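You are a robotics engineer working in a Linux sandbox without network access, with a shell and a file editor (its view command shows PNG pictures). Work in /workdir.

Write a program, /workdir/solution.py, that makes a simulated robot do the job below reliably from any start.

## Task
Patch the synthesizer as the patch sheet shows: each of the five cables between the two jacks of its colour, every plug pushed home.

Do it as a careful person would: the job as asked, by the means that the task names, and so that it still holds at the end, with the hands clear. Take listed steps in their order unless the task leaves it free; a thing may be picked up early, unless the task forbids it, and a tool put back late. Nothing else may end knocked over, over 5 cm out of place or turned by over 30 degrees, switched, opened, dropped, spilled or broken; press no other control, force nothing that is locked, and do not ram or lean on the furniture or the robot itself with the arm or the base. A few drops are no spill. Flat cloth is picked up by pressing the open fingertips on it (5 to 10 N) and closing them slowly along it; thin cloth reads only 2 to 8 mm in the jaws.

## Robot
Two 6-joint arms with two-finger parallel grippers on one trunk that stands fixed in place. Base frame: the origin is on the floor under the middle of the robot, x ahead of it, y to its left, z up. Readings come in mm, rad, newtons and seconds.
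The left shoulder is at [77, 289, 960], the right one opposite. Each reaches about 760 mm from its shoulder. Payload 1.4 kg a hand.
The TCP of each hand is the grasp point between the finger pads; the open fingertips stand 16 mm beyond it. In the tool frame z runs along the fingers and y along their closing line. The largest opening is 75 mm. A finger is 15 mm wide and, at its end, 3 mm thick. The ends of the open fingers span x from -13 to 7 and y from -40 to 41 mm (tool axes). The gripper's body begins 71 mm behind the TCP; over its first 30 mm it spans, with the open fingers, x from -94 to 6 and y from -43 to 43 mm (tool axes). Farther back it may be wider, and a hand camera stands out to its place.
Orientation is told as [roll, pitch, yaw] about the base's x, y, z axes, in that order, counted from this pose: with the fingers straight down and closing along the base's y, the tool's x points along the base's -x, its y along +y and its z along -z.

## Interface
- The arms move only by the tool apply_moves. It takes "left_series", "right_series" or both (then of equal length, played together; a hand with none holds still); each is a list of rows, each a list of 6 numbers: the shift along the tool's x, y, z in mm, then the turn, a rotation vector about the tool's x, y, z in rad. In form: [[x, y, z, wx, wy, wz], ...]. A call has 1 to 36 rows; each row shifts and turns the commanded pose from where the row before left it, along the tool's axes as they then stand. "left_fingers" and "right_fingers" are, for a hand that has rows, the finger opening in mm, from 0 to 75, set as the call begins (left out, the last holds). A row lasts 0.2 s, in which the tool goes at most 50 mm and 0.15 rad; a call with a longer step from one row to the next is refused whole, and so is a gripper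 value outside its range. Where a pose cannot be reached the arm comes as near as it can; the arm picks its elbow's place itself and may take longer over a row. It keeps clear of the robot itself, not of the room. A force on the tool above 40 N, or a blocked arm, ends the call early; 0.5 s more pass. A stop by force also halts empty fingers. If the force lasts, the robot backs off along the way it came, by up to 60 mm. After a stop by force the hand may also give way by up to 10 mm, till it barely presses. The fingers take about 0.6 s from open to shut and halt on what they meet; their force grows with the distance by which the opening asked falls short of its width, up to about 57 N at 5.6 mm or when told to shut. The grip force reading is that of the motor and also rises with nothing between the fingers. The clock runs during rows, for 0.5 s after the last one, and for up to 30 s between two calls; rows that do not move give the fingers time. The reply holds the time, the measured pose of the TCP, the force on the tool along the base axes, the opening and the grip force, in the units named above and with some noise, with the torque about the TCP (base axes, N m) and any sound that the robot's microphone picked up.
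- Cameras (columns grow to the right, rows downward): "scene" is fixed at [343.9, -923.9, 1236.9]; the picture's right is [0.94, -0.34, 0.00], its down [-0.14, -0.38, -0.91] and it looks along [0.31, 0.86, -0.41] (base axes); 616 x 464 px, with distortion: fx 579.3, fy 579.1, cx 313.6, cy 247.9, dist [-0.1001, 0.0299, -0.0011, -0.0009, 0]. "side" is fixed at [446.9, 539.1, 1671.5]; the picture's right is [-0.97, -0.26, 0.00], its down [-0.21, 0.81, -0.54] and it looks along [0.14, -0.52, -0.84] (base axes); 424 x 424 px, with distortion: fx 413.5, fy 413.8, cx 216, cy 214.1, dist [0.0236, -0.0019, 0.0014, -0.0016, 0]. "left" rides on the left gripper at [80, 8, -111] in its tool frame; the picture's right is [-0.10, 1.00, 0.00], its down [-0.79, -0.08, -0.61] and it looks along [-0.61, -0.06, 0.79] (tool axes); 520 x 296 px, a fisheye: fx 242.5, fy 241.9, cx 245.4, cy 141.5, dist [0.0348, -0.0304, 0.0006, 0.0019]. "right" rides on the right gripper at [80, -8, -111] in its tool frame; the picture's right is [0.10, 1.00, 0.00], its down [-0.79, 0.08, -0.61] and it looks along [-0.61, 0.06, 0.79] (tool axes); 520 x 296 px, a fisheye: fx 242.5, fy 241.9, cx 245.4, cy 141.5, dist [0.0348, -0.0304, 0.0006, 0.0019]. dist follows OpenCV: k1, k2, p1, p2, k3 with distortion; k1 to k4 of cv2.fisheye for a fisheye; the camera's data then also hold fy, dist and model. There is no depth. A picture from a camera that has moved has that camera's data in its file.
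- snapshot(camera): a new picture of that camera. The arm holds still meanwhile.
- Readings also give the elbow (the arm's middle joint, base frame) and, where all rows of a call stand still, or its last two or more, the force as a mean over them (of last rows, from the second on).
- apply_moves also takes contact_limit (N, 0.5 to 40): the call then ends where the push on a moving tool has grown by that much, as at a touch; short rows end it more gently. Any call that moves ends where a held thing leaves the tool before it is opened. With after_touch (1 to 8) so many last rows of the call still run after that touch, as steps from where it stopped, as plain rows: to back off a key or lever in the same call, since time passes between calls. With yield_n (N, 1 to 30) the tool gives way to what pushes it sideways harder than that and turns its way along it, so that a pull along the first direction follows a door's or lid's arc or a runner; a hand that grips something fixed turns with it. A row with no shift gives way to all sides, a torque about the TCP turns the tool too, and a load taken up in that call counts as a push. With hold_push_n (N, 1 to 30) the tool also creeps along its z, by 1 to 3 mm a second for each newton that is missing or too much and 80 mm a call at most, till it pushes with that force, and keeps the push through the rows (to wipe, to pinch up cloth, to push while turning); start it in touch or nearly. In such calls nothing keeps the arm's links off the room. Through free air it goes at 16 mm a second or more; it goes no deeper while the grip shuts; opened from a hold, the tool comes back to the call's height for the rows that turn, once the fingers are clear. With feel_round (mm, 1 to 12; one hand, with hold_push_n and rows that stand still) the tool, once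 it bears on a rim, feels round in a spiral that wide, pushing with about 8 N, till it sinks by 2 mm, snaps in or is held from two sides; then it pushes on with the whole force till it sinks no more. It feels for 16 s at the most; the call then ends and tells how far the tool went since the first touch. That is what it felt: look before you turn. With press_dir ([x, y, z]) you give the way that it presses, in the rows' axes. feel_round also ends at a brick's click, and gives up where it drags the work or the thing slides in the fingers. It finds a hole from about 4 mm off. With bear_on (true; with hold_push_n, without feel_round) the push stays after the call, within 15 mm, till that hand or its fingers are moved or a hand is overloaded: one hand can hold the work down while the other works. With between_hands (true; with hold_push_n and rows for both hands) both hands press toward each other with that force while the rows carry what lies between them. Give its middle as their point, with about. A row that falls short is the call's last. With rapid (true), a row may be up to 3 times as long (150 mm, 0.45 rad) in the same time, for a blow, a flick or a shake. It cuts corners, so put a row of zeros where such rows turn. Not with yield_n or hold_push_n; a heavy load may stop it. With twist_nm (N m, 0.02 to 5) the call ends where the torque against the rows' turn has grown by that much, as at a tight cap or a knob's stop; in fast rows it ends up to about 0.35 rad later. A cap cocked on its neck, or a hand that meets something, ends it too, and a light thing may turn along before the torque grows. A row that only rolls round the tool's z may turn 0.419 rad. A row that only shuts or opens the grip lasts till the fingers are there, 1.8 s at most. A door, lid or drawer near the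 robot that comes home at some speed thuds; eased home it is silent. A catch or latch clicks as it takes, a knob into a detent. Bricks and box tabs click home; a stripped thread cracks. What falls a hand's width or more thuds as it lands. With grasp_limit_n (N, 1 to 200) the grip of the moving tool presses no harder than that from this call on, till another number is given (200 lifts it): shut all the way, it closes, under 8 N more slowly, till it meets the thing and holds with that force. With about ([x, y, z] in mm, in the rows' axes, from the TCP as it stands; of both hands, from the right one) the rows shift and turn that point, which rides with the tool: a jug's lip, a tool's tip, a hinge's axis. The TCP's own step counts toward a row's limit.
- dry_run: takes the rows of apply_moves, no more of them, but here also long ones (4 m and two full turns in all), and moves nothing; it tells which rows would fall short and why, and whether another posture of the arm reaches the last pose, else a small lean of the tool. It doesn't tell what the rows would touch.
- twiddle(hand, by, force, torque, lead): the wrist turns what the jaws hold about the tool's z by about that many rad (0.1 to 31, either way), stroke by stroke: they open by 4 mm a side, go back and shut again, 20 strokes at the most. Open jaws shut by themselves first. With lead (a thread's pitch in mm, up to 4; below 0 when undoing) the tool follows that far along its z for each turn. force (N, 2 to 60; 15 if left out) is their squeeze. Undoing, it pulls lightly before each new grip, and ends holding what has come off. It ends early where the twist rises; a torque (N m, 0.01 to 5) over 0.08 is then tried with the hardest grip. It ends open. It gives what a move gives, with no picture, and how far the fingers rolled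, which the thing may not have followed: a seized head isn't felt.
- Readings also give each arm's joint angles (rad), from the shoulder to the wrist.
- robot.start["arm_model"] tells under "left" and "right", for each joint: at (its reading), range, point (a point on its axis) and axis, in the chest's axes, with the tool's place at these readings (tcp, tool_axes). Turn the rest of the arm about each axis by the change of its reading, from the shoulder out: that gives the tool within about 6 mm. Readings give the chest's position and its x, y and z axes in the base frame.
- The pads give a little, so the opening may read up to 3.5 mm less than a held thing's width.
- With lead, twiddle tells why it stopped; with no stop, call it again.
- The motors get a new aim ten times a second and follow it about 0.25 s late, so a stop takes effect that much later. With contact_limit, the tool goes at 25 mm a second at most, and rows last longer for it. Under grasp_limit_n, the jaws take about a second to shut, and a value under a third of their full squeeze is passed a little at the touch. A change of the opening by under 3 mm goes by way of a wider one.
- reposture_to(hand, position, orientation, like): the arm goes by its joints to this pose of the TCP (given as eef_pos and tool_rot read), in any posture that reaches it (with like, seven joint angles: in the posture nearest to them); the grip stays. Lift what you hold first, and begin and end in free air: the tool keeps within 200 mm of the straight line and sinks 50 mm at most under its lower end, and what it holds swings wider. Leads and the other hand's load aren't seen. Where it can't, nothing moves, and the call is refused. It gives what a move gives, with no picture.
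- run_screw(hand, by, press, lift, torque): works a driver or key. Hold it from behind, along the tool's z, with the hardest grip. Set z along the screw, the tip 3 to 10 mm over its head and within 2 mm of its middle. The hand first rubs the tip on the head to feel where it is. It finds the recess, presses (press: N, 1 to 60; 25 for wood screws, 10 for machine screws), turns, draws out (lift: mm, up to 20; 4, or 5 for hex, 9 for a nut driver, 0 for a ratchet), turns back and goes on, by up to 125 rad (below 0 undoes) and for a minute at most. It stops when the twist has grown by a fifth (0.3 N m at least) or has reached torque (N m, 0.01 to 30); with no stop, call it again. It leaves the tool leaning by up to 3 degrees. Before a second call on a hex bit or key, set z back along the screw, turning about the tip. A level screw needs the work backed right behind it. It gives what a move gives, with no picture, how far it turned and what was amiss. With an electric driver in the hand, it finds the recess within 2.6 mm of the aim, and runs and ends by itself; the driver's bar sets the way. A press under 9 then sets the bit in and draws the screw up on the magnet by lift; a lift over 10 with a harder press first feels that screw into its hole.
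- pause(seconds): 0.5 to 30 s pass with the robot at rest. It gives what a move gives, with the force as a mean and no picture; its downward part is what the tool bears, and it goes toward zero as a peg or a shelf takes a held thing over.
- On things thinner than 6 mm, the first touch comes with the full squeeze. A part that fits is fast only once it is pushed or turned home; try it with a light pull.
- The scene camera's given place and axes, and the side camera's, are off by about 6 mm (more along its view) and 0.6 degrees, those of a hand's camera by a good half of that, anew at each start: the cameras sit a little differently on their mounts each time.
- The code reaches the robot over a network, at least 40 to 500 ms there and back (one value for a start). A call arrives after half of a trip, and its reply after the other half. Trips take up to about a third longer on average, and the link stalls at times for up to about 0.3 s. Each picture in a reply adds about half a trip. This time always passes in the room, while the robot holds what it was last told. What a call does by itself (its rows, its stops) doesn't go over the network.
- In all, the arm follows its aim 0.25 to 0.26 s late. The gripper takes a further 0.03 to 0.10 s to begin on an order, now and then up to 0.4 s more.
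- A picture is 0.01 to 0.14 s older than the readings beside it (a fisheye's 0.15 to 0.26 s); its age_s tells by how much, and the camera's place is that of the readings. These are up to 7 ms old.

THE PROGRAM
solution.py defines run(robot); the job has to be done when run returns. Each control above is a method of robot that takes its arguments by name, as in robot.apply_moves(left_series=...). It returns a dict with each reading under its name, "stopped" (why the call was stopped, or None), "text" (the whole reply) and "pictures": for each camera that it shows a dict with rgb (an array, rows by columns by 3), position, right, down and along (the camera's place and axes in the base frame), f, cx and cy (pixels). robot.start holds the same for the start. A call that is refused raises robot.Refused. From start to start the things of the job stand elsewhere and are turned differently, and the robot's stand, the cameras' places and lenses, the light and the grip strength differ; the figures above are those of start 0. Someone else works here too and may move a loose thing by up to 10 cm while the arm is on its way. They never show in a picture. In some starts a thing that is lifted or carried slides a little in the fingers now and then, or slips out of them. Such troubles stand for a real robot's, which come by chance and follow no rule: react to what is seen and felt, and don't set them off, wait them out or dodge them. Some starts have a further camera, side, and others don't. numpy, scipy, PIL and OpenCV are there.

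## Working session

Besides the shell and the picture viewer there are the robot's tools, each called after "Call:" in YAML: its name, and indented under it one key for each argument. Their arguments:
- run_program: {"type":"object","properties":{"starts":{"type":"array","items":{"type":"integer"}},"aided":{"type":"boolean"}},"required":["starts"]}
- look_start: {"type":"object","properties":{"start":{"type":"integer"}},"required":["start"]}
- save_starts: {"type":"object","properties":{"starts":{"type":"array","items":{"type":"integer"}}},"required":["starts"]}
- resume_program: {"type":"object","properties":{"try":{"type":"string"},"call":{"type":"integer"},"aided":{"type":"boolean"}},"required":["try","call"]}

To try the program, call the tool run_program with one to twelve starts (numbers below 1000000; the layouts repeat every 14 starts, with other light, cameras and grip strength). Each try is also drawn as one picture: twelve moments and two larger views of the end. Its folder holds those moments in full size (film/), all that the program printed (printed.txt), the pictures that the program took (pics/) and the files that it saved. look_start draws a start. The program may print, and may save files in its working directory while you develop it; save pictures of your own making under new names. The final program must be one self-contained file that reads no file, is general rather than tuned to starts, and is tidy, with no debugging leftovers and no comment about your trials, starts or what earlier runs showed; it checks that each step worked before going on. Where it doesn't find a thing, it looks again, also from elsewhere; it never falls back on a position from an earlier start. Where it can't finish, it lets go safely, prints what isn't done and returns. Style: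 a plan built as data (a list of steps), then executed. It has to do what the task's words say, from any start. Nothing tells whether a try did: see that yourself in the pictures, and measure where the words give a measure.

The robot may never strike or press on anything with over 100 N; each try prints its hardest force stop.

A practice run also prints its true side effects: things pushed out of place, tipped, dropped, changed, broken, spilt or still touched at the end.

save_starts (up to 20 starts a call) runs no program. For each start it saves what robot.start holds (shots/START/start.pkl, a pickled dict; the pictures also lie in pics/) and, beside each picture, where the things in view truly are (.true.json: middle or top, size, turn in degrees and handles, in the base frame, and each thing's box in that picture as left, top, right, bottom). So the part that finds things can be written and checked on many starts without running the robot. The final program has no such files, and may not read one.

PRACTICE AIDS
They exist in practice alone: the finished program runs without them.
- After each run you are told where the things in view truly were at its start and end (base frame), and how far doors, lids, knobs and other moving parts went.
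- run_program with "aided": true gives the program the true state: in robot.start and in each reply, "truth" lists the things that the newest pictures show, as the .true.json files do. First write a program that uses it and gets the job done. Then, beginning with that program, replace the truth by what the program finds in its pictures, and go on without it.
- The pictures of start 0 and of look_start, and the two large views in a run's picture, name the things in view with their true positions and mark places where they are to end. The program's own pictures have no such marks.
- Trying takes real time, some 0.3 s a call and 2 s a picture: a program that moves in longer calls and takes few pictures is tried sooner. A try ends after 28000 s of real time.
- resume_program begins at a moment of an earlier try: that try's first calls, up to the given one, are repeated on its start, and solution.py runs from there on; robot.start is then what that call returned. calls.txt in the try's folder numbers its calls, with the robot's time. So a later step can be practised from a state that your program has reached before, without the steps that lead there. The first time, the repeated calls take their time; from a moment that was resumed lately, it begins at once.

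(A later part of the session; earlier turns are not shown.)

```bash
cd /workdir; cat src/c_arm.py src/d_world.py
```

```text
# ---------------------------------------------------------------- arms

# What is unknown about an arm: six joint offsets, the camera's seat (six numbers), the sag of three joints.
ARM_SPREAD = np.r_[[rad(2.8)] * 6, [2.5] * 3, [rad(.35)] * 3, [rad(.7)] * 3]
PLAY = np.diag([.8] * 3 + [rad(.25)] * 3) ** 2
STIFFNESS = 1000 * np.array([250., 400., 250., 14., 17., 17.])  # of the joints, in N mm a rad
STILL = [0.] * 6


def tool_reading(reply, hand):
    turn = Rotation.from_euler("xyz", reply[hand + "_tool_rot"]).as_matrix()
    return Pose(reply[hand + "_eef_pos"], turn @ DOWN_POSE)


def sagged(q, errors):
    """The true joint angles behind the read ones."""
    lean = np.sin(np.cumsum(q[1:4]))
    load = np.array([lean @ [1, .7, .3], lean @ [0, .7, .3], lean[2]])
    return q + errors[:6] + np.r_[0, errors[12:15] * load, 0, 0]


def between(a, b, step=35., turn=0.11):
    """Poses from a (left out) straight to b."""
    d = b.minus(a)
    n = max(1, int(np.ceil(max(norm(d[:3]) / step, norm(d[3:]) / turn))))
    return [a.nudged(d * (i + 1) / n) for i in range(n)]


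class Arm:
    """One arm, moved in true poses: its joint errors are learnt from where its camera sees the panel."""

    def __init__(self, robot, hand):
        self.robot, self.hand = robot, hand
        self.errors, self.sightings, self.heard = np.zeros(len(ARM_SPREAD)), [], ""
        self.read(robot.start)
        self.command = self.reading
        self.lens = View(hand, robot.start["pictures"][hand])
        self.mount = self.reading.inv() @ self.lens.given

    def read(self, reply):
        hand = self.hand
        j, mirror = reply[hand + "_joint angles"], -1 if hand == "left" else 1
        self.q = np.array([mirror * j[0], j[1], j[3], j[4], mirror * (np.pi / 2 - j[5]), mirror * j[6]])
        self.reading = tool_reading(reply, hand)
        self.force = np.array(reply[hand + "_ft_force"], float)  # DEV
        self.opening = reply[hand + "_gripper_width"]

    def true_pose(self, q, reading, errors):
        return forward(self.hand, sagged(q, errors))[0] @ forward(self.hand, q)[0].inv() @ reading

    @property
    def pose(self):
        return self.true_pose(self.q, self.reading, self.errors)

    @property
    def aim(self):
        """The true pose that the present command stands for."""
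        return self.true_pose(self.q, self.command, self.errors)

    @property
    def camera(self):
        """The camera's pose in the tool frame."""
        return self.mount.nudged(self.errors[6:12])

    def joints(self, pose, spare=3., margin=0.03):
        """The joint readings that put the tool at this true pose; None where it is out of reach."""
        true, left_over = inverse(self.hand, pose)
        if true is None or left_over < spare:
            return None
        q = 2 * true - sagged(true, self.errors)
        q += true - sagged(q, self.errors)
        return q if within_range(q, margin) and q[2] > 0.24 + 3 * margin else None

    def misfit(self, errors, panel):
        """How far the registered pictures disagree with these errors, in units of their uncertainty."""
        camera = self.mount.nudged(errors[6:12])
        return np.concatenate([errors / ARM_SPREAD] + [
            weight @ (panel.inv() @ self.true_pose(q, reading, errors) @ camera).minus(seen)
            for q, reading, seen, weight in self.sightings])

    def add_sighting(self, seen, info):
        weight = np.linalg.cholesky(np.linalg.inv(np.linalg.inv(info + 1e-4 * np.eye(6)) + PLAY)).T
        self.sightings = self.sightings[:6] + self.sightings[6:][-14:] + [(self.q, self.reading, seen, weight)]

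    def play(self, poses, fingers=None, rest=1):
        """Go through these true poses, a row each, and stand still for some more."""
        rows, at = [], self.command
        for pose in poses:
            q = self.joints(pose, 0, 0)
            if q is None:
                raise Trouble(f"the {self.hand} arm cannot reach its way")
            for target in between(at, forward(self.hand, q)[0], 48, 0.145):
                rows.append([float(v) for v in np.r_[(target.p - at.p) @ at.R, rotvec(at.R.T @ target.R)]])
                at = target
        rows += [STILL] * rest
        grip = {} if fingers is None else {self.hand + "_fingers": float(fingers)}
        for first in range(0, len(rows), 36):
            try:
                reply = self.robot.apply_moves(**{self.hand + "_series": rows[first:first + 36]}, **grip)
            except self.robot.Refused as refusal:
                raise Trouble(f"a move was refused: {refusal}")
            self.read(reply)
            self.heard += " ".join(line for line in reply["text"].splitlines() if line.startswith("heard"))
            log(f"  {self.hand} t={reply['t']} rows={len(rows)} at={self.pose.p} err={self.reading.p - at.p} F={self.force} w={self.opening} {grip} {reply['stopped']}")  # DEV
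            if reply["stopped"] or "out of reach" in reply["text"]:
                self.command = self.reading
                raise Trouble(f"the {self.hand} arm was stopped: {reply['stopped'] or 'out of reach'}")
        self.command = at

    def line(self, target, step=35., **options):
        self.play(between(self.aim, target, step), **options)

    def grip(self, opening):
        self.play([], fingers=opening, rest=5)

    def approach(self, target, way, tolerance):
        """Come to a pose, always along the same way, till it is met. Gives the shift that the command needs."""
        trim = np.zeros(3)
        for _ in range(3):
            lead_in = between(self.aim, target.shifted(trim + 12 * way), 15)
            self.play(lead_in + [target.shifted(trim + d * way) for d in (8, 5, 2, 0)], rest=2)
            error = target.p - self.pose.p
            if norm(error - way * (error @ way)) < tolerance:
                break
            trim += .8 * error
        return trim

    def pressing(self, pose, point, force):
        """The pose to command so that the soft joints, at this pose, press a point of the tool straight down."""
        q = inverse(self.hand, pose)[0]
        if q is None:
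            raise Trouble(f"the {self.hand} arm cannot reach its way")
        heights = [(forward(self.hand, q + d)[0] @ point)[2] for d in np.vstack([np.zeros(6), 1e-4 * np.eye(6)])]
        bend = -force * (np.array(heights[1:]) - heights[0]) / 1e-4 / STIFFNESS
        poses = (forward(self.hand, q + share * bend)[0] for share in (1, .7, .4))
        return next((bent for bent in poses if self.joints(bent, 0, 0) is not None), pose)


# ---------------------------------------------------------------- the room

PIN, BODY, RELIEF = 14., 24., 10.
MIDDLE, PLUG_LENGTH = PIN + BODY / 2, PIN + BODY + RELIEF
PLUG_RADIUS, PIN_RADIUS, CABLE_RADIUS = 6., 1.75, 2.
HOME = -13.5  # the height of a pin's tip over the panel when it is pushed home

# Boxes in the panel frame; then the robot's own trunk in the base frame.
CASE = np.array([[-75., -172., -PANEL_HEIGHT], [79., 172., 3.]])
KNOBS = np.array([[42., -132., 0.], [68., 132., 17.]])
BEYOND_MAT = np.array([[[270., -600., -60.], [600., 600., 200.]], [[120., 420., -60.], [600., 700., 50.]],
                       [[120., -700., -60.], [600., -420., 50.]]])
TRUNK = np.array([[[-150., -432., 795.], [172., 432., 860.]], [[10., 255., 860.], [110., 345., 1000.]],
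                  [[10., -345., 860.], [110., -255., 1000.]]])


def box_distance(points, box):
    off = np.maximum(box[0] - points, points - box[1])
    return norm(np.maximum(off, 0)) + np.minimum(off.max(-1), 0)


def box_crossed(box, start, ends):
    """Whether the line from the start to each end passes through the box."""
    way = ends - start
    crossings = (box[:, None] - start) / np.where(abs(way) < 1e-9, 1e-9, way)
    enter, leave = crossings.min(0).max(-1), crossings.max(0).min(-1)
    return (enter < leave) & (enter < 1) & (leave > 0)


def seated_box(jack):
    return jack_place(jack) + np.array([[-6.5, -6.5, 0], [6.5, 6.5, BODY + RELIEF / 2]])


@functools.lru_cache(maxsize=200)
def hand_shape(hand, opening):
    """Points that span the hand (tool frame), their radii, and which of them are fingertips."""
    fingers = np.concatenate([finger_corners(side, opening) for side in (-1, 1)], 1)
    fingers = np.concatenate([fingers, np.linspace(fingers[0], fingers[1], 5)[1:-1], fingers[1:3].mean(0)[None]])
    fingers = fingers.reshape(-1, 3)
    body = list(itertools.product((-94, -44, 6), (-43, 0, 43), (-71, -101)))
    stick = np.linspace([80, 8 if hand == "left" else -8, -121], [0, 0, -121], 5)
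    wrist = [[-44, 0, z] for z in (-130, -165, -200)]
    points = np.concatenate([fingers, body, stick, wrist])
    radii = np.r_[np.zeros(len(fingers) + len(body)), 15, [6] * 4, 30, 34, 38]
    return points, radii, points[:, 2] > -30


def arm_shape(arm, q, opening):
    """Balls that cover the whole arm in the base frame, from the shoulder out."""
    tool, joints = forward(arm.hand, sagged(q, arm.errors))
    points, radii, _ = hand_shape(arm.hand, round(opening))
    links = np.concatenate([np.linspace(a, b, 6) for a, b in zip(joints[:-1], joints[1:])])
    return np.concatenate([links, tool @ points]), np.r_[[42] * len(links), radii + 4]


def in_open_view(lens, pixels, margin):
    """Whether these pixels of a hand's camera lie inside its picture and clear of its own narrow fingers."""
    u, v = pixels[..., 0] - lens.c[0], pixels[..., 1] - lens.c[1]
    inside = (v > margin - lens.c[1]) & (np.hypot(u, v) < lens.f[0] - margin) & (v < lens.c[1] - margin)
    return inside & (v < -32 - margin + np.maximum(abs(u) - 30, 0) * 1.2)


class Bench:
    """What is known about the workplace, and the means to look and to travel in it."""

    def __init__(self, robot):
        self.robot = robot
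        self.arms = {hand: Arm(robot, hand) for hand in HANDS}
        self.fixed = [name for name in robot.start["pictures"] if name not in HANDS]
        self.face = Face()
        self.panel = None
        self.seated = {}  # the colour in each jack that holds a plug
        self.holder = None  # the arm that holds a plug

    def other(self, arm):
        return self.arms[HANDS[arm.hand == "left"]]

    @property
    def mat(self):
        return self.panel.p[2] - PANEL_HEIGHT

    # -- looking

    def picture(self, name):
        """A new picture, a hand's posed by its arm."""
        view = View(name, self.robot.snapshot(camera=name)["pictures"][name])
        if name in HANDS:
            view.pose = self.arms[name].pose @ self.arms[name].camera
        for arm in self.arms.values():
            view.hide_hand(arm.pose, arm.opening, 6 if arm.hand == name else 4)
        dump(view, self)  # DEV
        return view

    def search_panel(self, view):
        """Look for the panel all over the picture: its pose in the base frame, or None."""
        middle = Pose([480, 0, SHOULDER["left"][2] - 170])
        turns = rad(np.arange(-90, 91, 5))
        _, pose = self.face.search(view, middle.inv() @ view.pose, 320, turns, (.84, .92, 1, 1.09, 1.2), 4.)
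        _, pose = self.face.search(view, pose, 30, rad(np.arange(-4, 5, 2)), (.96, 1, 1.04))
        found = self.face.register(view, pose, (25, .02 if view.name in self.fixed else .1))
        log("search", view.name, found and len(found[2]))  # DEV
        if found is None or len(found[2]) < 8:
            return None
        panel = view.pose @ found[0].inv()
        return Pose(panel.p, rot([0, 0, azimuth(panel.R[:, 0])]))

    def find_panel(self):
        for name in self.fixed + list(HANDS):
            self.panel = self.search_panel(self.picture(name))
            if self.panel:
                return
        raise Trouble("the synthesizer is not in sight")

    def look(self, arm):
        """A hand's picture, posed by the panel if that is in view."""
        view = self.picture(arm.hand)
        guess = self.panel.inv() @ view.pose
        if len(arm.sightings) < 3:
            _, guess = self.face.search(view, guess, 60, rad(np.arange(-12, 13, 3)), (.9, 1, 1.1))
            found = self.face.register(view, guess, (15, .1), (16, 10, 6, 3, 3))
        else:
            found = self.face.register(view, guess, (3, .02))
        log("look", arm.hand, found and (len(found[2]), (self.panel @ found[0]).minus(view.pose) * [1, 1, 1, 57.3, 57.3, 57.3]))  # DEV
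        if found:
            seen, info, points = found
            view.pose, view.doubt = self.panel @ seen, max(.6, 12 / (len(points) + 3))
            if len(points) >= (30 if self.face.learnt else 10) and not self.seated and not self.holder:
                self.face.learn(view, seen)
            if len(points) >= 10:
                arm.add_sighting(seen, info)
                arm.errors = ARM_SPREAD * least_squares(
                    lambda z: arm.misfit(z * ARM_SPREAD, self.panel), arm.errors / ARM_SPREAD,
                    loss="soft_l1", f_scale=2, max_nfev=4).x
        return view

    def settle_frames(self):
        """Fit the panel's place together with both arms' errors."""
        arms, first, n = list(self.arms.values()), self.panel, len(ARM_SPREAD)

        def panel_of(z):
            return first.nudged(np.r_[15 * z[:3], 0, 0, .03 * z[3]])

        def misfit(z):
            return np.concatenate([z[:4]] + [arm.misfit(z[4 + i * n:4 + (i + 1) * n] * ARM_SPREAD, panel_of(z))
                                             for i, arm in enumerate(arms)])

        start = np.concatenate([np.zeros(4)] + [arm.errors / ARM_SPREAD for arm in arms])
        z = least_squares(misfit, start, loss="soft_l1", f_scale=2, max_nfev=8).x
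        self.panel = panel_of(z)
        for i, arm in enumerate(arms):
            arm.errors = z[4 + i * n:4 + (i + 1) * n] * ARM_SPREAD
            log("errors", arm.hand, np.degrees(arm.errors[:6]), arm.errors[6:9], np.degrees(arm.errors[9:]))  # DEV
        log("panel", self.panel.p, np.degrees(azimuth(self.panel.R[:, 0])), "rms", np.std(misfit(z)))  # DEV

    # -- room to move

    def clearance(self, arm, pose, opening):
        """How far the fingertips stay from the things on the table, and the rest of the hand from the table too."""
        points, radii, tips = hand_shape(arm.hand, round(opening))
        local = self.panel.inv() @ pose @ points
        boxes = np.array([CASE, KNOBS, *BEYOND_MAT, *map(seated_box, self.seated)])
        gap = box_distance(local[:, None], boxes.swapaxes(0, 1)).min(1)
        return gap[tips].min(), (np.minimum(gap, local[:, 2] + PANEL_HEIGHT) - radii)[~tips].min()

    def off_trunk(self, arm, q, opening):
        balls, radii = (part[9:] for part in arm_shape(arm, q, opening))
        return (box_distance(balls[:, None], TRUNK.swapaxes(0, 1)).min(1) - radii).min()

    def off_other_arm(self, arm, q, opening):
        other = self.other(arm)
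        (mine, r), (theirs, s) = arm_shape(arm, q, opening), arm_shape(other, other.q, other.opening)
        return (cdist(mine, theirs) - r[:, None] - s).min()

    def can_take(self, arm, pose, opening, spare=3., margin=.03):
        """Whether the arm reaches this pose clear of the trunk."""
        q = arm.joints(pose, spare, margin)
        return q is not None and self.off_trunk(arm, q, opening) > 4

    def raised(self, arm, pose, height, opening):
        """A pose so much higher, pitched up or drawn in as far as the arm needs it."""
        outward = heading(azimuth(pose.p - SHOULDER[arm.hand]))
        for pitch, back in itertools.product((0, .15, .3, .5, .8), (0, 30, -30, 60, 100)):
            tried = Pose(pose.p + height * UP - back * outward, rot(pitch * np.cross(outward, UP)) @ pose.R)
            if self.can_take(arm, tried, opening):
                return tried
        return pose

    def route(self, arm, target, opening, load=None):
        """Poses that lead to the target clear of everything: straight, else by the joints, else over the top."""
        start = arm.aim
        tangle = CASE + [[-15, -15, 0], [15, 15, 65 if self.seated else 15]]

        def by_joints(a, b):
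            qa, qb = (inverse(arm.hand, pose)[0] for pose in (a, b))
            if qa is None or qb is None:
                return between(a, b)
            n = int(max(abs(qb - qa).max() / .08, len(between(a, b))))
            return [forward(arm.hand, q)[0] for q in np.linspace(qa, qb, n + 2)[1:]]

        def gap(pose):
            points = self.panel.inv() @ pose @ np.array([[0, 0, 16], [80, 0, -121], [0, 0, 16] if load is None else load])
            return np.array([min(*self.clearance(arm, pose, opening), points[:, 2].min() + PANEL_HEIGHT),
                             box_distance(points, tangle).min() + 15])

        def allowed(path):
            for pose in path:
                q = arm.joints(pose, 0.5, 0.01)
                if q is None or self.off_trunk(arm, q, opening) < 0 or self.off_other_arm(arm, q, opening) < 12:
                    return False
                need = np.min([[25, 25]] + [g - 2 + .35 * norm(pose.p - p) for p, g in ends], 0)
                if np.any(gap(pose) < need):
                    return False
            return True

        ends = [(pose.p, gap(pose)) for pose in (start, target)]
        for rise, fall in sorted(itertools.product((0, 50, 100, 160), repeat=2), key=sum):
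            a = self.raised(arm, start, rise, opening) if rise else start
            b = self.raised(arm, target, fall, opening) if fall else target
            for middle in (between, by_joints):
                path = (between(start, a) if rise else []) + middle(a, b) + (between(b, target) if fall else [])
                if allowed(path):
                    return path
        return None

    def travel(self, arm, target, fingers=None, load=None):
        path = self.route(arm, target, arm.opening if fingers is None else fingers, load)
        if path is None:
            raise Trouble(f"the {arm.hand} arm finds no free way")
        arm.play(path, fingers, rest=2)
        lag = arm.reading.minus(arm.command)
        if not self.holder and (norm(lag[:3]) > 8 or norm(lag[3:]) > .05):
            arm.command = arm.reading

    def park(self, arm):
        side = 1 if arm.hand == "left" else -1
        place = Pose([320, side * 460, self.panel.p[2] + 190], tool_axes(side * .4, 0))
        if norm(arm.pose.p - place.p) > 40:
            self.travel(arm, place)

    # -- places to look from

    def viewpoints(self, arm, spot, worth):
        """Poses of this arm that show a spot, the best first.

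        worth(eyes, jacks) rates the camera's places, given how many jacks each has in view.
        """
        outward, options = azimuth(spot - SHOULDER[arm.hand]), []
        places = np.array(list(itertools.product(range(-210, 121, 30), range(-210, 211, 30), (60, 100, 140))), float)
        places += [spot[0], spot[1], self.panel.p[2]]
        over_case = box_distance(self.panel.inv() @ places * [1, 1, 0], CASE) < 40
        places = places[~over_case | (places[:, 2] > self.panel.p[2] + 80)]
        jacks, start = self.panel @ [jack_place(jack) for jack in JACKS], self.panel.inv() @ spot
        screens = [CASE - [[0, 0, 0], [0, 0, 4]]] + [seated_box(jack) for jack in self.seated]
        screens = [box for box in screens if box_distance(start, box) > 0]
        for yaw, tilt in itertools.product(outward + rad(np.arange(-75, 76, 15)), rad([-15, 0, 15, 30, 45])):
            axes = tool_axes(yaw, tilt)
            eyes, turn = places + axes @ arm.camera.p, axes @ arm.camera.R
            seen = in_open_view(arm.lens, arm.lens.lens((spot - eyes) @ turn), 35)
            tools, eyes = places[seen], eyes[seen]
            shown = in_open_view(arm.lens, arm.lens.lens((jacks - eyes[:, None]) @ turn), 15).sum(1)
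            screened = sum(box_crossed(box, start, self.panel.inv() @ eyes) for box in screens)
            values = worth(eyes, shown) * .2 ** screened
            options += [(values[i], Pose(tools[i], axes)) for i in np.flatnonzero(values > 0)]
        for value, pose in sorted(options, key=lambda option: -option[0]):
            if self.can_take(arm, pose, 10, 10, .1) and min(self.clearance(arm, pose, 10)) > 35:
                yield value, pose

    def view_from_best(self, arms, spot, worth):
        """Take one of these arms to the best place to look at the spot from, and look."""
        options = heapq.merge(*[zip(self.viewpoints(arm, spot, worth), itertools.repeat(arm)) for arm in arms],
                              key=lambda option: -option[0][0])
        tries = 0
        for (_, pose), arm in options:
            if not self.holder:
                self.park(self.other(arm))
            elif inside_hand(self.holder.pose.inv() @ np.linspace(spot, pose @ arm.camera.p, 60), 12, 2).any():
                continue
            if self.off_other_arm(arm, arm.joints(pose), 10) > 25:
                path = self.route(arm, pose, 10)
                if path:
                    arm.play(path, 0 if arm.opening > 12 else None, rest=2)
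                    return self.look(arm)
                tries += 1
                if tries > 8:
                    break
        return None

    def calibrate(self, arm):
        """Show the panel to the hand's camera from postures that differ as much as they can."""
        jacks, options, visited = self.panel @ [jack_place(jack) for jack in JACKS], [], []
        for x, y, z, yaw, tilt in itertools.product(
                (-130, -80, -30, 20), range(-180, 181, 60), (85, 120), range(-80, 81, 40), (-5, 15, 35, 55)):
            pose = self.panel @ Pose([x, y, z], tool_axes(rad(yaw), rad(tilt)))
            camera = pose @ arm.camera
            shown = in_open_view(arm.lens, arm.lens.project(jacks, camera), 22)
            fineness = (shown * (camera.p[2] - jacks[:, 2]) / norm(jacks - camera.p) ** 2).sum()
            if (shown.sum() >= 9 and fineness > .018 and self.can_take(arm, pose, 12, 15, .15)
                    and min(self.clearance(arm, pose, 12)) > 45):
                options.append((pose, arm.joints(pose), shown.sum(), fineness))
        self.park(self.other(arm))
        while options and len(arm.sightings) < 4 and len(visited) < 8:
            if arm.sightings:
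                options.sort(key=lambda o: min(norm(o[1] - q) for q in visited) * (o[2] * o[3]) ** .5)
            else:
                options.sort(key=lambda o: o[2] + 60 * o[3])
            pose, q, *_ = options.pop()
            path = self.route(arm, pose, 12)
            if path:
                visited.append(q)
                arm.play(path, 0, rest=2)
                self.look(arm)
        if len(arm.sightings) < 3:
            raise Trouble(f"the {arm.hand} camera cannot make out the panel")
```

```bash
cd /workdir; cat src/e_sheet.py src/e_sight.py src/f_plan.py
```

```text
# ---------------------------------------------------------------- the patch sheet

# The corners of the panel's dark face, as the sheet draws it (panel frame).
DRAWN_FACE = np.float32([[76, 160], [76, -160], [-72, -160], [-72, 160]])


def dark_outlines(view):
    """The outlines of dark shapes, alone and in close pairs."""
    grey = cv2.GaussianBlur(view.rgb.max(-1), (0, 0), 0.7)
    for level in range(50, 170, 15):
        dark = cv2.morphologyEx((grey < level).astype(np.uint8), cv2.MORPH_OPEN, np.ones((3, 3)))
        shapes = [c[:, 0] for c in cv2.findContours(dark, cv2.RETR_LIST, cv2.CHAIN_APPROX_SIMPLE)[0]
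                  if 250 < cv2.contourArea(c) < dark.size / 5]
        yield from shapes
        for a, b in itertools.combinations(shapes, 2):
            if norm(a.mean(0) - b.mean(0)) < norm(np.ptp(a, axis=0)):
                yield np.vstack([a, b])


def read_drawing(view):
    """The two jacks of each colour in the sheet's drawing of the panel; None unless it reads clearly."""
    disc = np.array([[0, 0], [1.5, 0], [-1.5, 0], [0, 1.5], [0, -1.5]])
    dots = np.array([jack_place(jack)[:2] + disc for jack in JACKS])
    best = (.3, None)
    for outline in dark_outlines(view):
        rays = view.rays(cv2.convexHull(outline)[:, 0])
        axes = plug_pose(view.pose.p, unit(rays.mean(0))).R
        flat = np.float32(500 * (rays @ axes)[:, :2] / (rays @ axes)[:, 2:])
        hull = cv2.convexHull(flat)
        rough = cv2.approxPolyDP(hull, .015 * cv2.arcLength(hull, True), True)[:, 0]
        if len(rough) < 4:
            continue
        corners = max(map(np.array, itertools.combinations(rough, 4)), key=cv2.contourArea)
        if cv2.contourArea(corners) < .85 * cv2.contourArea(hull):
            continue
        for turn in range(4):
            warp = cv2.getPerspectiveTransform(DRAWN_FACE, np.roll(corners, turn, 0))
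            places = cv2.perspectiveTransform(dots, warp) / 500
            pixels = view.project(view.pose.p + np.dstack([places, np.ones(dots.shape[:2])]) @ axes.T)
            shown = {colour: view.sample(view.colour(colour), pixels).mean(1) for colour in COLOURS}
            ranks = {colour: np.argsort(-values) for colour, values in shown.items()}
            margin = min(shown[colour][rank[1]] - shown[colour][rank[2]] for colour, rank in ranks.items())
            if margin > best[0] and len({i for rank in ranks.values() for i in rank[:2]}) == 2 * len(COLOURS):
                best = (margin, {colour: [JACKS[i] for i in sorted(rank[:2])] for colour, rank in ranks.items()})
    log("sheet", view.name, best)  # DEV
    return best[1]

# ---------------------------------------------------------------- seeing plugs

# The coloured parts of a plug along its axis: from, to, radius.
SECTIONS = ((PIN, PIN + BODY, PLUG_RADIUS), (PIN + BODY, PLUG_LENGTH, 3.1), (PLUG_LENGTH, PLUG_LENGTH + 7, CABLE_RADIUS))
# Where plugs are looked for (panel frame).
REACH = np.array([[-300., -600., -200.], [300., 600., 400.]])


class Plug:
    """The middle of a plug's body and the direction from there to its cable."""

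    def __init__(self, middle, back):
        self.middle, self.back = np.array(middle, float), unit(back)
        self.tip = self.at(0)

    def at(self, distance):
        return self.middle + (distance - MIDDLE) * self.back

    def lowest(self):
        rim = PLUG_RADIUS * np.hypot(*self.back[:2])
        return min(self.tip[2] - PIN_RADIUS / 2, self.at(PIN)[2] - rim, self.at(PIN + BODY)[2] - rim)


def outside_plug(eye, rays, middles, backs, sections=SECTIONS):
    """By how much each ray misses each of these plugs (plugs by rays); below 0 where it hits."""
    tips = middles - MIDDLE * backs - eye
    cos = backs @ rays.T
    sin = np.sqrt(np.maximum(1 - cos * cos, 1e-6))
    across = abs(np.cross(backs, tips) @ rays.T) / sin
    along = (cos * (tips @ rays.T) - (backs * tips).sum(1)[:, None]) / sin
    misses = []
    for start, end, radius in sections:
        bulge = abs(cos) * np.sqrt(np.maximum(radius ** 2 - across ** 2, 0))
        misses.append(np.maximum(across - radius, np.maximum(start * sin - along, along - end * sin) - bulge))
    return np.min(misses, 0)


def behind_case(panel, eye, points):
    """Whether the synthesizer stands between the eye and each point."""
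    return box_crossed(CASE + [[-1, -1, 0], [1, 1, -4]], panel.inv() @ eye, panel.inv() @ points)


class Window:
    """The pixels of a picture round a place, with how much each one tells about a plug of one colour."""

    def __init__(self, view, colour, panel, place, radius=42.):
        self.eye, self.doubt = view.pose.p, view.doubt
        distance = norm(place - self.eye)
        self.pixel = distance / view.f[0]
        centre, half = view.project(place), radius / self.pixel * 1.2
        stride = max(1, int(.9 / self.pixel))
        u, v = np.meshgrid(*[np.arange(max(0, int(c - half)), min(n, int(c + half)), stride)
                             for c, n in zip(centre, view.size)])
        u, v = u.ravel(), v.ravel()
        self.rays = view.rays(np.stack([u, v], -1))
        self.value = view.colour(colour)[v, u]
        others = cv2.dilate((view.cable_pixels() > (view.colour(colour) > .2)).astype(np.uint8), np.ones((3, 3)))
        hidden = (view.clear[v, u] == 0) | (others[v, u] > 0) | behind_case(panel, self.eye, self.eye + distance * self.rays)
        self.weight = np.where(hidden, self.value > .5, 1.) * (self.rays @ unit(place - self.eye) > distance / np.hypot(distance, radius))
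        self.shift = np.zeros(3)

    def cover(self, middles, backs, softness, pixels=np.s_[:]):
        miss = outside_plug(self.eye + self.shift, self.rays[pixels], middles, backs)
        return 1 / (1 + np.exp(np.clip(miss / max(softness, .4 * self.pixel), -30, 30)))

    def near(self, plug, reach):
        miss = outside_plug(self.eye + self.shift, self.rays, plug.middle[None], plug.back[None])[0]
        return np.flatnonzero((miss < reach) & (self.weight > 0))

    def agreement(self, plug):
        """The share of the plug's body that is in sight, how much of that has the colour, and how much round it."""
        arguments = (self.eye + self.shift, self.rays, plug.middle[None], plug.back[None])
        body, whole = outside_plug(*arguments, SECTIONS[:1])[0], outside_plug(*arguments)[0]
        inner = (body < -self.pixel / 2) & (self.weight > 0)
        rim = (whole > 1.2 * self.pixel) & (body < 3 + 1.2 * self.pixel) & (self.weight > 0)
        stem = (whole < -self.pixel / 4) & (body > 2) & (self.weight > 0)
        in_sight = inner.sum() / max((body < -self.pixel / 2).sum(), 1)
        return np.array([in_sight] + [(self.value[part].sum() + 2 * usual) / (part.sum() + 2)
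                                      for part, usual in ((inner, .5), (rim, .2), (stem, .7))])


def fit_plug(windows, plug, prior, softness=(2., 2., 1.2, 1.2, .6, .6, 0, 0, 0, 0)):
    """Move a plug till its outline matches all windows. prior(plug) gives further misfits, in sigmas."""
    steps, count = np.vstack([np.zeros(6), np.diag([.05] * 3 + [.003] * 3)]), len(windows)
    for window in windows:
        window.shift = np.zeros(3)
    for soft in softness:
        variants = [Plug(plug.middle + s[:3], plug.back + s[3:]) for s in steps]
        middles, backs = np.array([p.middle for p in variants]), np.array([p.back for p in variants])
        info, pull = np.diag([.01] * 3 + [4.] * 3 + [0.] * 3 * count), np.zeros(6 + 3 * count)

        def add(misfits, columns, signs):
            J = ((misfits[1:] - misfits[0]) / steps[1:].sum(1)[:, None])[signs[0]] * signs[1][:, None]
            info[np.ix_(columns, columns)] += J @ J.T
            pull[columns] -= J @ misfits[0]

        add(np.array([prior(p) for p in variants]), np.arange(6), (np.arange(6), np.ones(6)))
        for i, window in enumerate(windows):
            pixels, own = window.near(plug, 4 * max(soft, window.pixel)), 6 + 3 * i + np.arange(3)
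            add(window.cover(middles, backs, soft, pixels) - window.value[pixels], np.r_[:6, own],
                (np.r_[:6, :3], np.r_[np.ones(6), -np.ones(3)]))
            info[own, own] += window.doubt ** -2
            pull[own] -= window.shift / window.doubt ** 2
        step = np.linalg.solve(info, pull)
        step /= max(1, norm(step[:3]) / 4, norm(step[3:6]) / .25)
        plug = Plug(plug.middle + step[:3], plug.back + step[3:6])
        for i, window in enumerate(windows):
            window.shift = window.shift + step[6 + 3 * i:9 + 3 * i]
    plug.spread = np.linalg.inv(info)[:3, :3]
    return plug


def plug_evidence(windows, plug):
    """How well the windows bear a plug out: about 1 for each that shows it, below 0 for each that denies it."""
    total = 0.
    for window in windows:
        in_sight, inner, rim, stem = window.agreement(plug)
        strain = max(norm(window.shift) / window.doubt - 2, 0)
        total += min(1.5 * in_sight, 1) * max(1 - 3 * (1 - inner) - 1.5 * rim - .8 * (1 - stem) - .3 * strain, -1)
    return total


def sphere_directions(count):
    z = np.linspace(-1, 1, count)
    turn = 2.39996 * np.arange(count)
    return np.stack([np.sqrt(1 - z * z) * np.cos(turn), np.sqrt(1 - z * z) * np.sin(turn), z], -1)


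class Sight(Bench):
    """Finds plugs and cables in pictures."""

    def ground(self, point):
        local = self.panel.inv() @ point
        over_case = np.all((local[:2] > CASE[0, :2]) & (local[:2] < CASE[1, :2]))
        return self.panel.p[2] if over_case else self.mat

    def in_sight(self, view, points):
        return (view.sample(view.clear, view.project(points)) > 0) & ~behind_case(self.panel, view.pose.p, points)

    def resting(self, plug):
        """A plug most likely touches the ground, and most likely lies flat."""
        height, slope = (plug.lowest() - self.ground(plug.middle)) / 1.2, plug.back[2] / .06
        return np.array([height / (1 + (height / 2) ** 2) ** .4, slope / (1 + (slope / 1.5) ** 2) ** .45])

    def thick_places(self, views, colour, top):
        """Places at which the pictures show this colour as thick as a plug's body."""
        widths = [cv2.distanceTransform((v.colour(colour) > .45).astype(np.uint8), cv2.DIST_L2, 5) for v in views]
        widest = [cv2.dilate(w, np.ones((5, 5))) for w in widths]
        heights, found = self.mat + np.r_[PLUG_RADIUS, -60:top:3], []
        for view, width in zip(views, widths):
            ridge = cv2.GaussianBlur(width, (0, 0), 1.5)
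            for pixel in np.argwhere((ridge == cv2.dilate(ridge, np.ones((7, 7)))) & (width > 1.3))[:, ::-1]:
                points = view.on_level(np.tile(pixel, (len(heights), 1)), heights)
                local = self.panel.inv() @ points
                score = .4 * (heights == heights[0]) - .002 * abs(heights - self.mat)
                for other, wide in zip(views, widest):
                    pixel_size = norm(points - other.pose.p) / other.f[0]
                    radius = (other.sample(wide, other.project(points)) - .5) * pixel_size
                    match = np.maximum(1 - (abs(radius - 5.8) / (1.8 + pixel_size)) ** 2, -1)
                    score += np.where(self.in_sight(other, points) | (other is view), match, np.maximum(match, 0))
                score[(box_distance(local, CASE) < 0) | (box_distance(local, REACH) > 0)
                      | ((local[:, 0] > CASE[0, 0]) & (heights < self.mat - 8))] = -9
                found.append((score.max(), points[score.argmax()]))
        places = []
        for score, point in sorted(found, key=lambda f: -f[0]):
            if score > .6 and all(norm(point - p) > 12 for p in places):
                places.append(point)
        return places

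    def plug_at(self, views, colour, place):
        """The plug that fits the pictures best about this place, with the evidence for it."""
        windows = [w for w in (Window(view, colour, self.panel, place) for view in views) if w.weight.any()]
        backs = np.vstack([sphere_directions(140)[42:], [heading(a) for a in rad(np.arange(0, 360, 15))]])
        misfit = np.zeros(len(backs))
        for window in windows:
            pixels = np.flatnonzero(window.weight)[::3]
            cover = window.cover(np.tile(place, (len(backs), 1)), backs, 1.5, pixels)
            misfit += ((cover - window.value[pixels]) ** 2).sum(1) * window.pixel ** 2
        best, back = (-9, None), backs[misfit.argmin()]
        for start in (back, back * [-1, -1, 1], -back)[:2 + (back[2] > .3)]:
            plug = fit_plug(windows, Plug(place, start), self.resting)
            best = max(best, (plug_evidence(windows, plug), plug), key=lambda b: b[0])
        return best

    def loose_plugs(self, views, colour, top=130.):
        """The plugs of this colour that the pictures show outside the jacks, the surest first."""
        taken = [self.panel @ (jack_place(jack) + [0, 0, BODY / 2]) for jack in self.seated]
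        found = []
        for place in self.thick_places(views, colour, top)[:6]:
            if all(norm(place - p) > 14 for p in taken + [plug.middle for _, plug in found]):
                evidence, plug = self.plug_at(views, colour, place)
                log(f"    {colour} at {self.panel.inv() @ plug.middle} heading {np.degrees(azimuth(plug.back)):.0f} rise {np.degrees(np.arcsin(plug.back[2])):.0f} evidence {evidence:.2f}")  # DEV
                if evidence > .5:
                    found.append((evidence, plug))
        plugs = []
        for evidence, plug in sorted(found, key=lambda f: -f[0]):
            plug.evidence = evidence
            if all(norm(plug.middle - p) > 11 for p in taken + [other.middle for other in plugs]):
                plugs.append(plug)
        return plugs[:2 - list(self.seated.values()).count(colour)]


# ---------------------------------------------------------------- grasps
# A plug's pose has its origin at the pin's tip and its z axis toward the cable. In a grasp its y axis is the
# closing line, and lean is the angle from the pin to the fingers (above 0 with the camera on the pin's side).

FINGERS_FROM = 23.  # from the pin's tip to where the fingers begin
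STEEP = rad(60)
SEATING_LEANS = range(45, 81, 5)
NARROW, WIDE = 20., 28.

Seat = namedtuple("Seat", "cost mouth")


def plug_pose(tip, back, roll=0.):
    """With no roll, the y axis is level and the x axis points down."""
    across = unit(np.cross(UP, back)) if abs(back[2]) < .999 else np.array([0., 1., 0.])
    across = rot(np.asarray(back) * roll) @ across
    return Pose(tip, np.array([np.cross(across, back), across, back]).T)


@functools.lru_cache(maxsize=1000)
def in_hand(lean, bite=PLUG_RADIUS):
    """A plug's pose in the tool frame when the fingertips reach past its axis by bite."""
    axes, side = rot([0, np.pi + lean, 0]), np.sign(lean)
    corners = finger_corners(1, 0)[0] @ axes
    return Pose(axes @ [side * ((side * corners[:, 0]).max() - bite), 0, corners[:, 2].min() - FINGERS_FROM], axes)


class Grasp:
    """A way for an arm to take a plug where it lies; the closing jaws turn the plug by skew."""

    def __init__(self, bench, arm, plug, lean, roll=0., skew=0., radius=PLUG_RADIUS):
        self.bench, self.arm, self.plug, self.lean, self.roll, self.skew = bench, arm, plug, lean, roll, skew
        self.point, back = plug.at(FINGERS_FROM + 5), rot([0, 0, skew]) @ plug.back
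        pose = plug_pose(self.point - (FINGERS_FROM + 5) * back, back, roll + np.pi * (lean < 0))
        tips = np.concatenate([finger_corners(side, 2 * radius)[0] for side in (-1, 1)])
        self.height = ((pose @ in_hand(lean).inv() @ tips)[:, 2] - bench.ground(self.point)).min()
        self.bite = PLUG_RADIUS + min(self.height, 0) / max(abs(pose.R[2, 0]), .3)
        self.held = in_hand(lean, round(self.bite, 1))
        self.tool = pose @ self.held.inv()
        self.away = -np.sign(lean) * pose.R[:, 0]
        self.opening, self.direct, self.cost = WIDE, False, 0.

    def again(self, plug):
        """The same grasp for a plug that lies a little differently."""
        grasp = Grasp(self.bench, self.arm, plug, self.lean, self.roll, self.skew)
        grasp.opening, grasp.direct = self.opening, self.direct
        return grasp

    def hover(self, height=40.):
        """A pose to come from and to go back to, pitched as little as the wrist allows; or None."""
        outward = heading(azimuth(self.tool.p - SHOULDER[self.arm.hand]))
        for pitch, way in itertools.product(rad([0, 6, 12, 18]), (-self.tool.R[:, 2], self.away, UP)):
            pose = Pose(self.tool.p + height * way, rot(pitch * np.cross(outward, UP)) @ self.tool.R)
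            if (self.bench.can_take(self.arm, pose, self.opening)
                    and min(self.bench.clearance(self.arm, pose, self.opening)) > 3):
                return pose
        return None


class Planner(Sight):
    """Chooses how to take, lay down and put in plugs."""

    def room_for(self, grasp, others=()):
        """The hand's least clearance in this grasp; below 0 if the arm cannot take it."""
        arm = grasp.arm
        if grasp.bite < 0.8 or not self.can_take(arm, grasp.tool, grasp.opening):
            return -1
        on_case = self.ground(grasp.point) > self.mat
        tips, rest = self.clearance(arm, grasp.tool.shifted(8 * on_case * UP), grasp.opening)
        room = min(3 * tips - 6, rest - 6)
        if room > 0 and len(others) and inside_hand(grasp.tool.inv() @ others, grasp.opening, PLUG_RADIUS).any():
            room = 0
        return room if room < 0 or grasp.hover() else -1

    def seat_for(self, arm, held, jack):
        """The plug's best pose at the jack's mouth for this hold, with its cost; or None."""
        place, front, seats = self.panel @ jack_place(jack), azimuth(self.panel.R[:, 0]), []
        for turn in rad(np.arange(-82.5, 83, 7.5)):
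            mouth = Pose(place, rot([0, 0, front + turn]))
            home, high = (mouth.shifted(h * UP) @ held.inv() for h in (HOME, 40))
            if self.can_take(arm, home, NARROW, 10, .1) and self.can_take(arm, high, NARROW, 5, .05):
                tips, rest = self.clearance(arm, home, NARROW)
                if tips > 1 and rest > -2:
                    cost = abs(turn) + .7 * abs(arm.joints(home)[4]) + 8 / min(rest + 6, 25) + 4 / min(tips, 7)
                    seats.append(Seat(cost, mouth))
        return min(seats, key=lambda seat: seat.cost, default=None)

    def seating_costs(self, jack):
        """What it costs to put a plug into this jack, for each hand and lean (degrees) that can."""
        seats = {(hand, lean): self.seat_for(arm, in_hand(rad(lean)), jack)
                 for hand, arm in self.arms.items() for lean in SEATING_LEANS}
        return {key: seat.cost + 2 * abs(rad(key[1]) - STEEP) for key, seat in seats.items() if seat}

    def choose_grasp(self, plug, seating, others=()):
        """The best way to take a plug, or None. A direct grasp can go into the jack as it is."""
        flat, options, best = max(1 - 1.5 * abs(plug.back[2]), 0), [], None
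        rolls = range(-45, 46, 5) if flat > .5 else range(-180, 180, 15)
        leans = [*SEATING_LEANS, *range(90, 141, 10), *range(-40, -141, -10)]
        for hand, lean, roll, skew in itertools.product(HANDS, leans, rolls, (0, -12, 12, -24, 24)):
            if norm(plug.middle - SHOULDER[hand]) < 800:
                cost = seating.get((hand, lean), 9 + abs(abs(lean) - 80) / 60) + abs(roll) * flat / 40 + abs(skew) / 15
                options.append((cost, hand, lean, roll, skew))
        for cost, hand, lean, roll, skew in sorted(options):
            if best and cost > best.cost:
                break
            grasp = Grasp(self, self.arms[hand], plug, rad(lean), rad(roll), rad(skew))
            grasp.direct = (hand, lean) in seating and grasp.bite > 3.5
            cost += .7 * (PLUG_RADIUS - grasp.bite) + 7 * ((hand, lean) in seating and not grasp.direct)
            if best and cost > best.cost:
                continue
            for grasp.opening, extra in ((WIDE, 0), (NARROW, 1.5)):
                room = self.room_for(grasp, others)
                if room >= 0:
                    grasp.cost = cost + extra + 12 / (min(room, 20) + 3) - .5
                    best = grasp if best is None or grasp.cost < best.cost else best
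                    break
        if best:  # DEV
            log(f"grasp {best.arm.hand} lean {np.degrees(best.lean):.0f} roll {np.degrees(best.roll):.0f} skew {np.degrees(best.skew):.0f} bite {best.bite:.1f} direct {best.direct} cost {best.cost:.1f} room {self.room_for(best, others):.1f} open {best.opening}")  # DEV
        return best

    def choose_stage(self, grasp, seating, anchor, others):
        """Where to lay a held plug so that it can be taken again in a direct grasp; or None.

        With an anchor, where its other end is seated, the plug should point away from there.
        """
        options, best = [], (50, None)
        for x, y, turn in itertools.product(range(-65, 130, 20), range(-370, 371, 20), rad(np.arange(-180, 180, 15))):
            plug = Plug(self.panel @ [x, y, PLUG_RADIUS - PANEL_HEIGHT], self.panel.R @ heading(turn))
            from_case = box_distance(np.array([x, y, -20]), CASE)
            crowding = max(70 - norm(others - plug.middle).min(), 0) / 10 if len(others) else 0
            cost = norm(plug.middle - grasp.point) / 200 + crowding + 60 / max(from_case - 20, 1)
            if anchor is None:
                cost += abs(turn) + abs(x + 45) / 40
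            else:
                needed = norm(plug.at(90) - anchor) + 70
                cost += 1.5 * abs(wrap(azimuth(anchor - plug.middle) - azimuth(plug.back)))
                cost += abs(needed - 250) / 40 + 99 * (needed > 320)
            options.append((cost, plug))
        for cost, plug in sorted(options, key=lambda option: option[0]):
            if cost + min(seating.values(), default=99) > best[0]:
                break
            lay = Grasp(self, grasp.arm, plug, grasp.lean)
            if self.room_for(lay) < 3:
                continue
            for (hand, lean), extra in sorted(seating.items(), key=lambda item: item[1]):
                takes = (Grasp(self, self.arms[hand], plug, rad(lean), 0, skew) for skew in (0, -.25, .25))
                if cost + extra < best[0] and all(self.room_for(take) > 3 for take in takes):
                    best = (cost + extra, lay)
        if best[1]:  # DEV
            log(f"stage cost {best[0]:.1f} at {self.panel.inv() @ best[1].plug.middle} heading {np.degrees(azimuth(best[1].plug.back @ self.panel.R)):.0f}")  # DEV
        return best[1]
```

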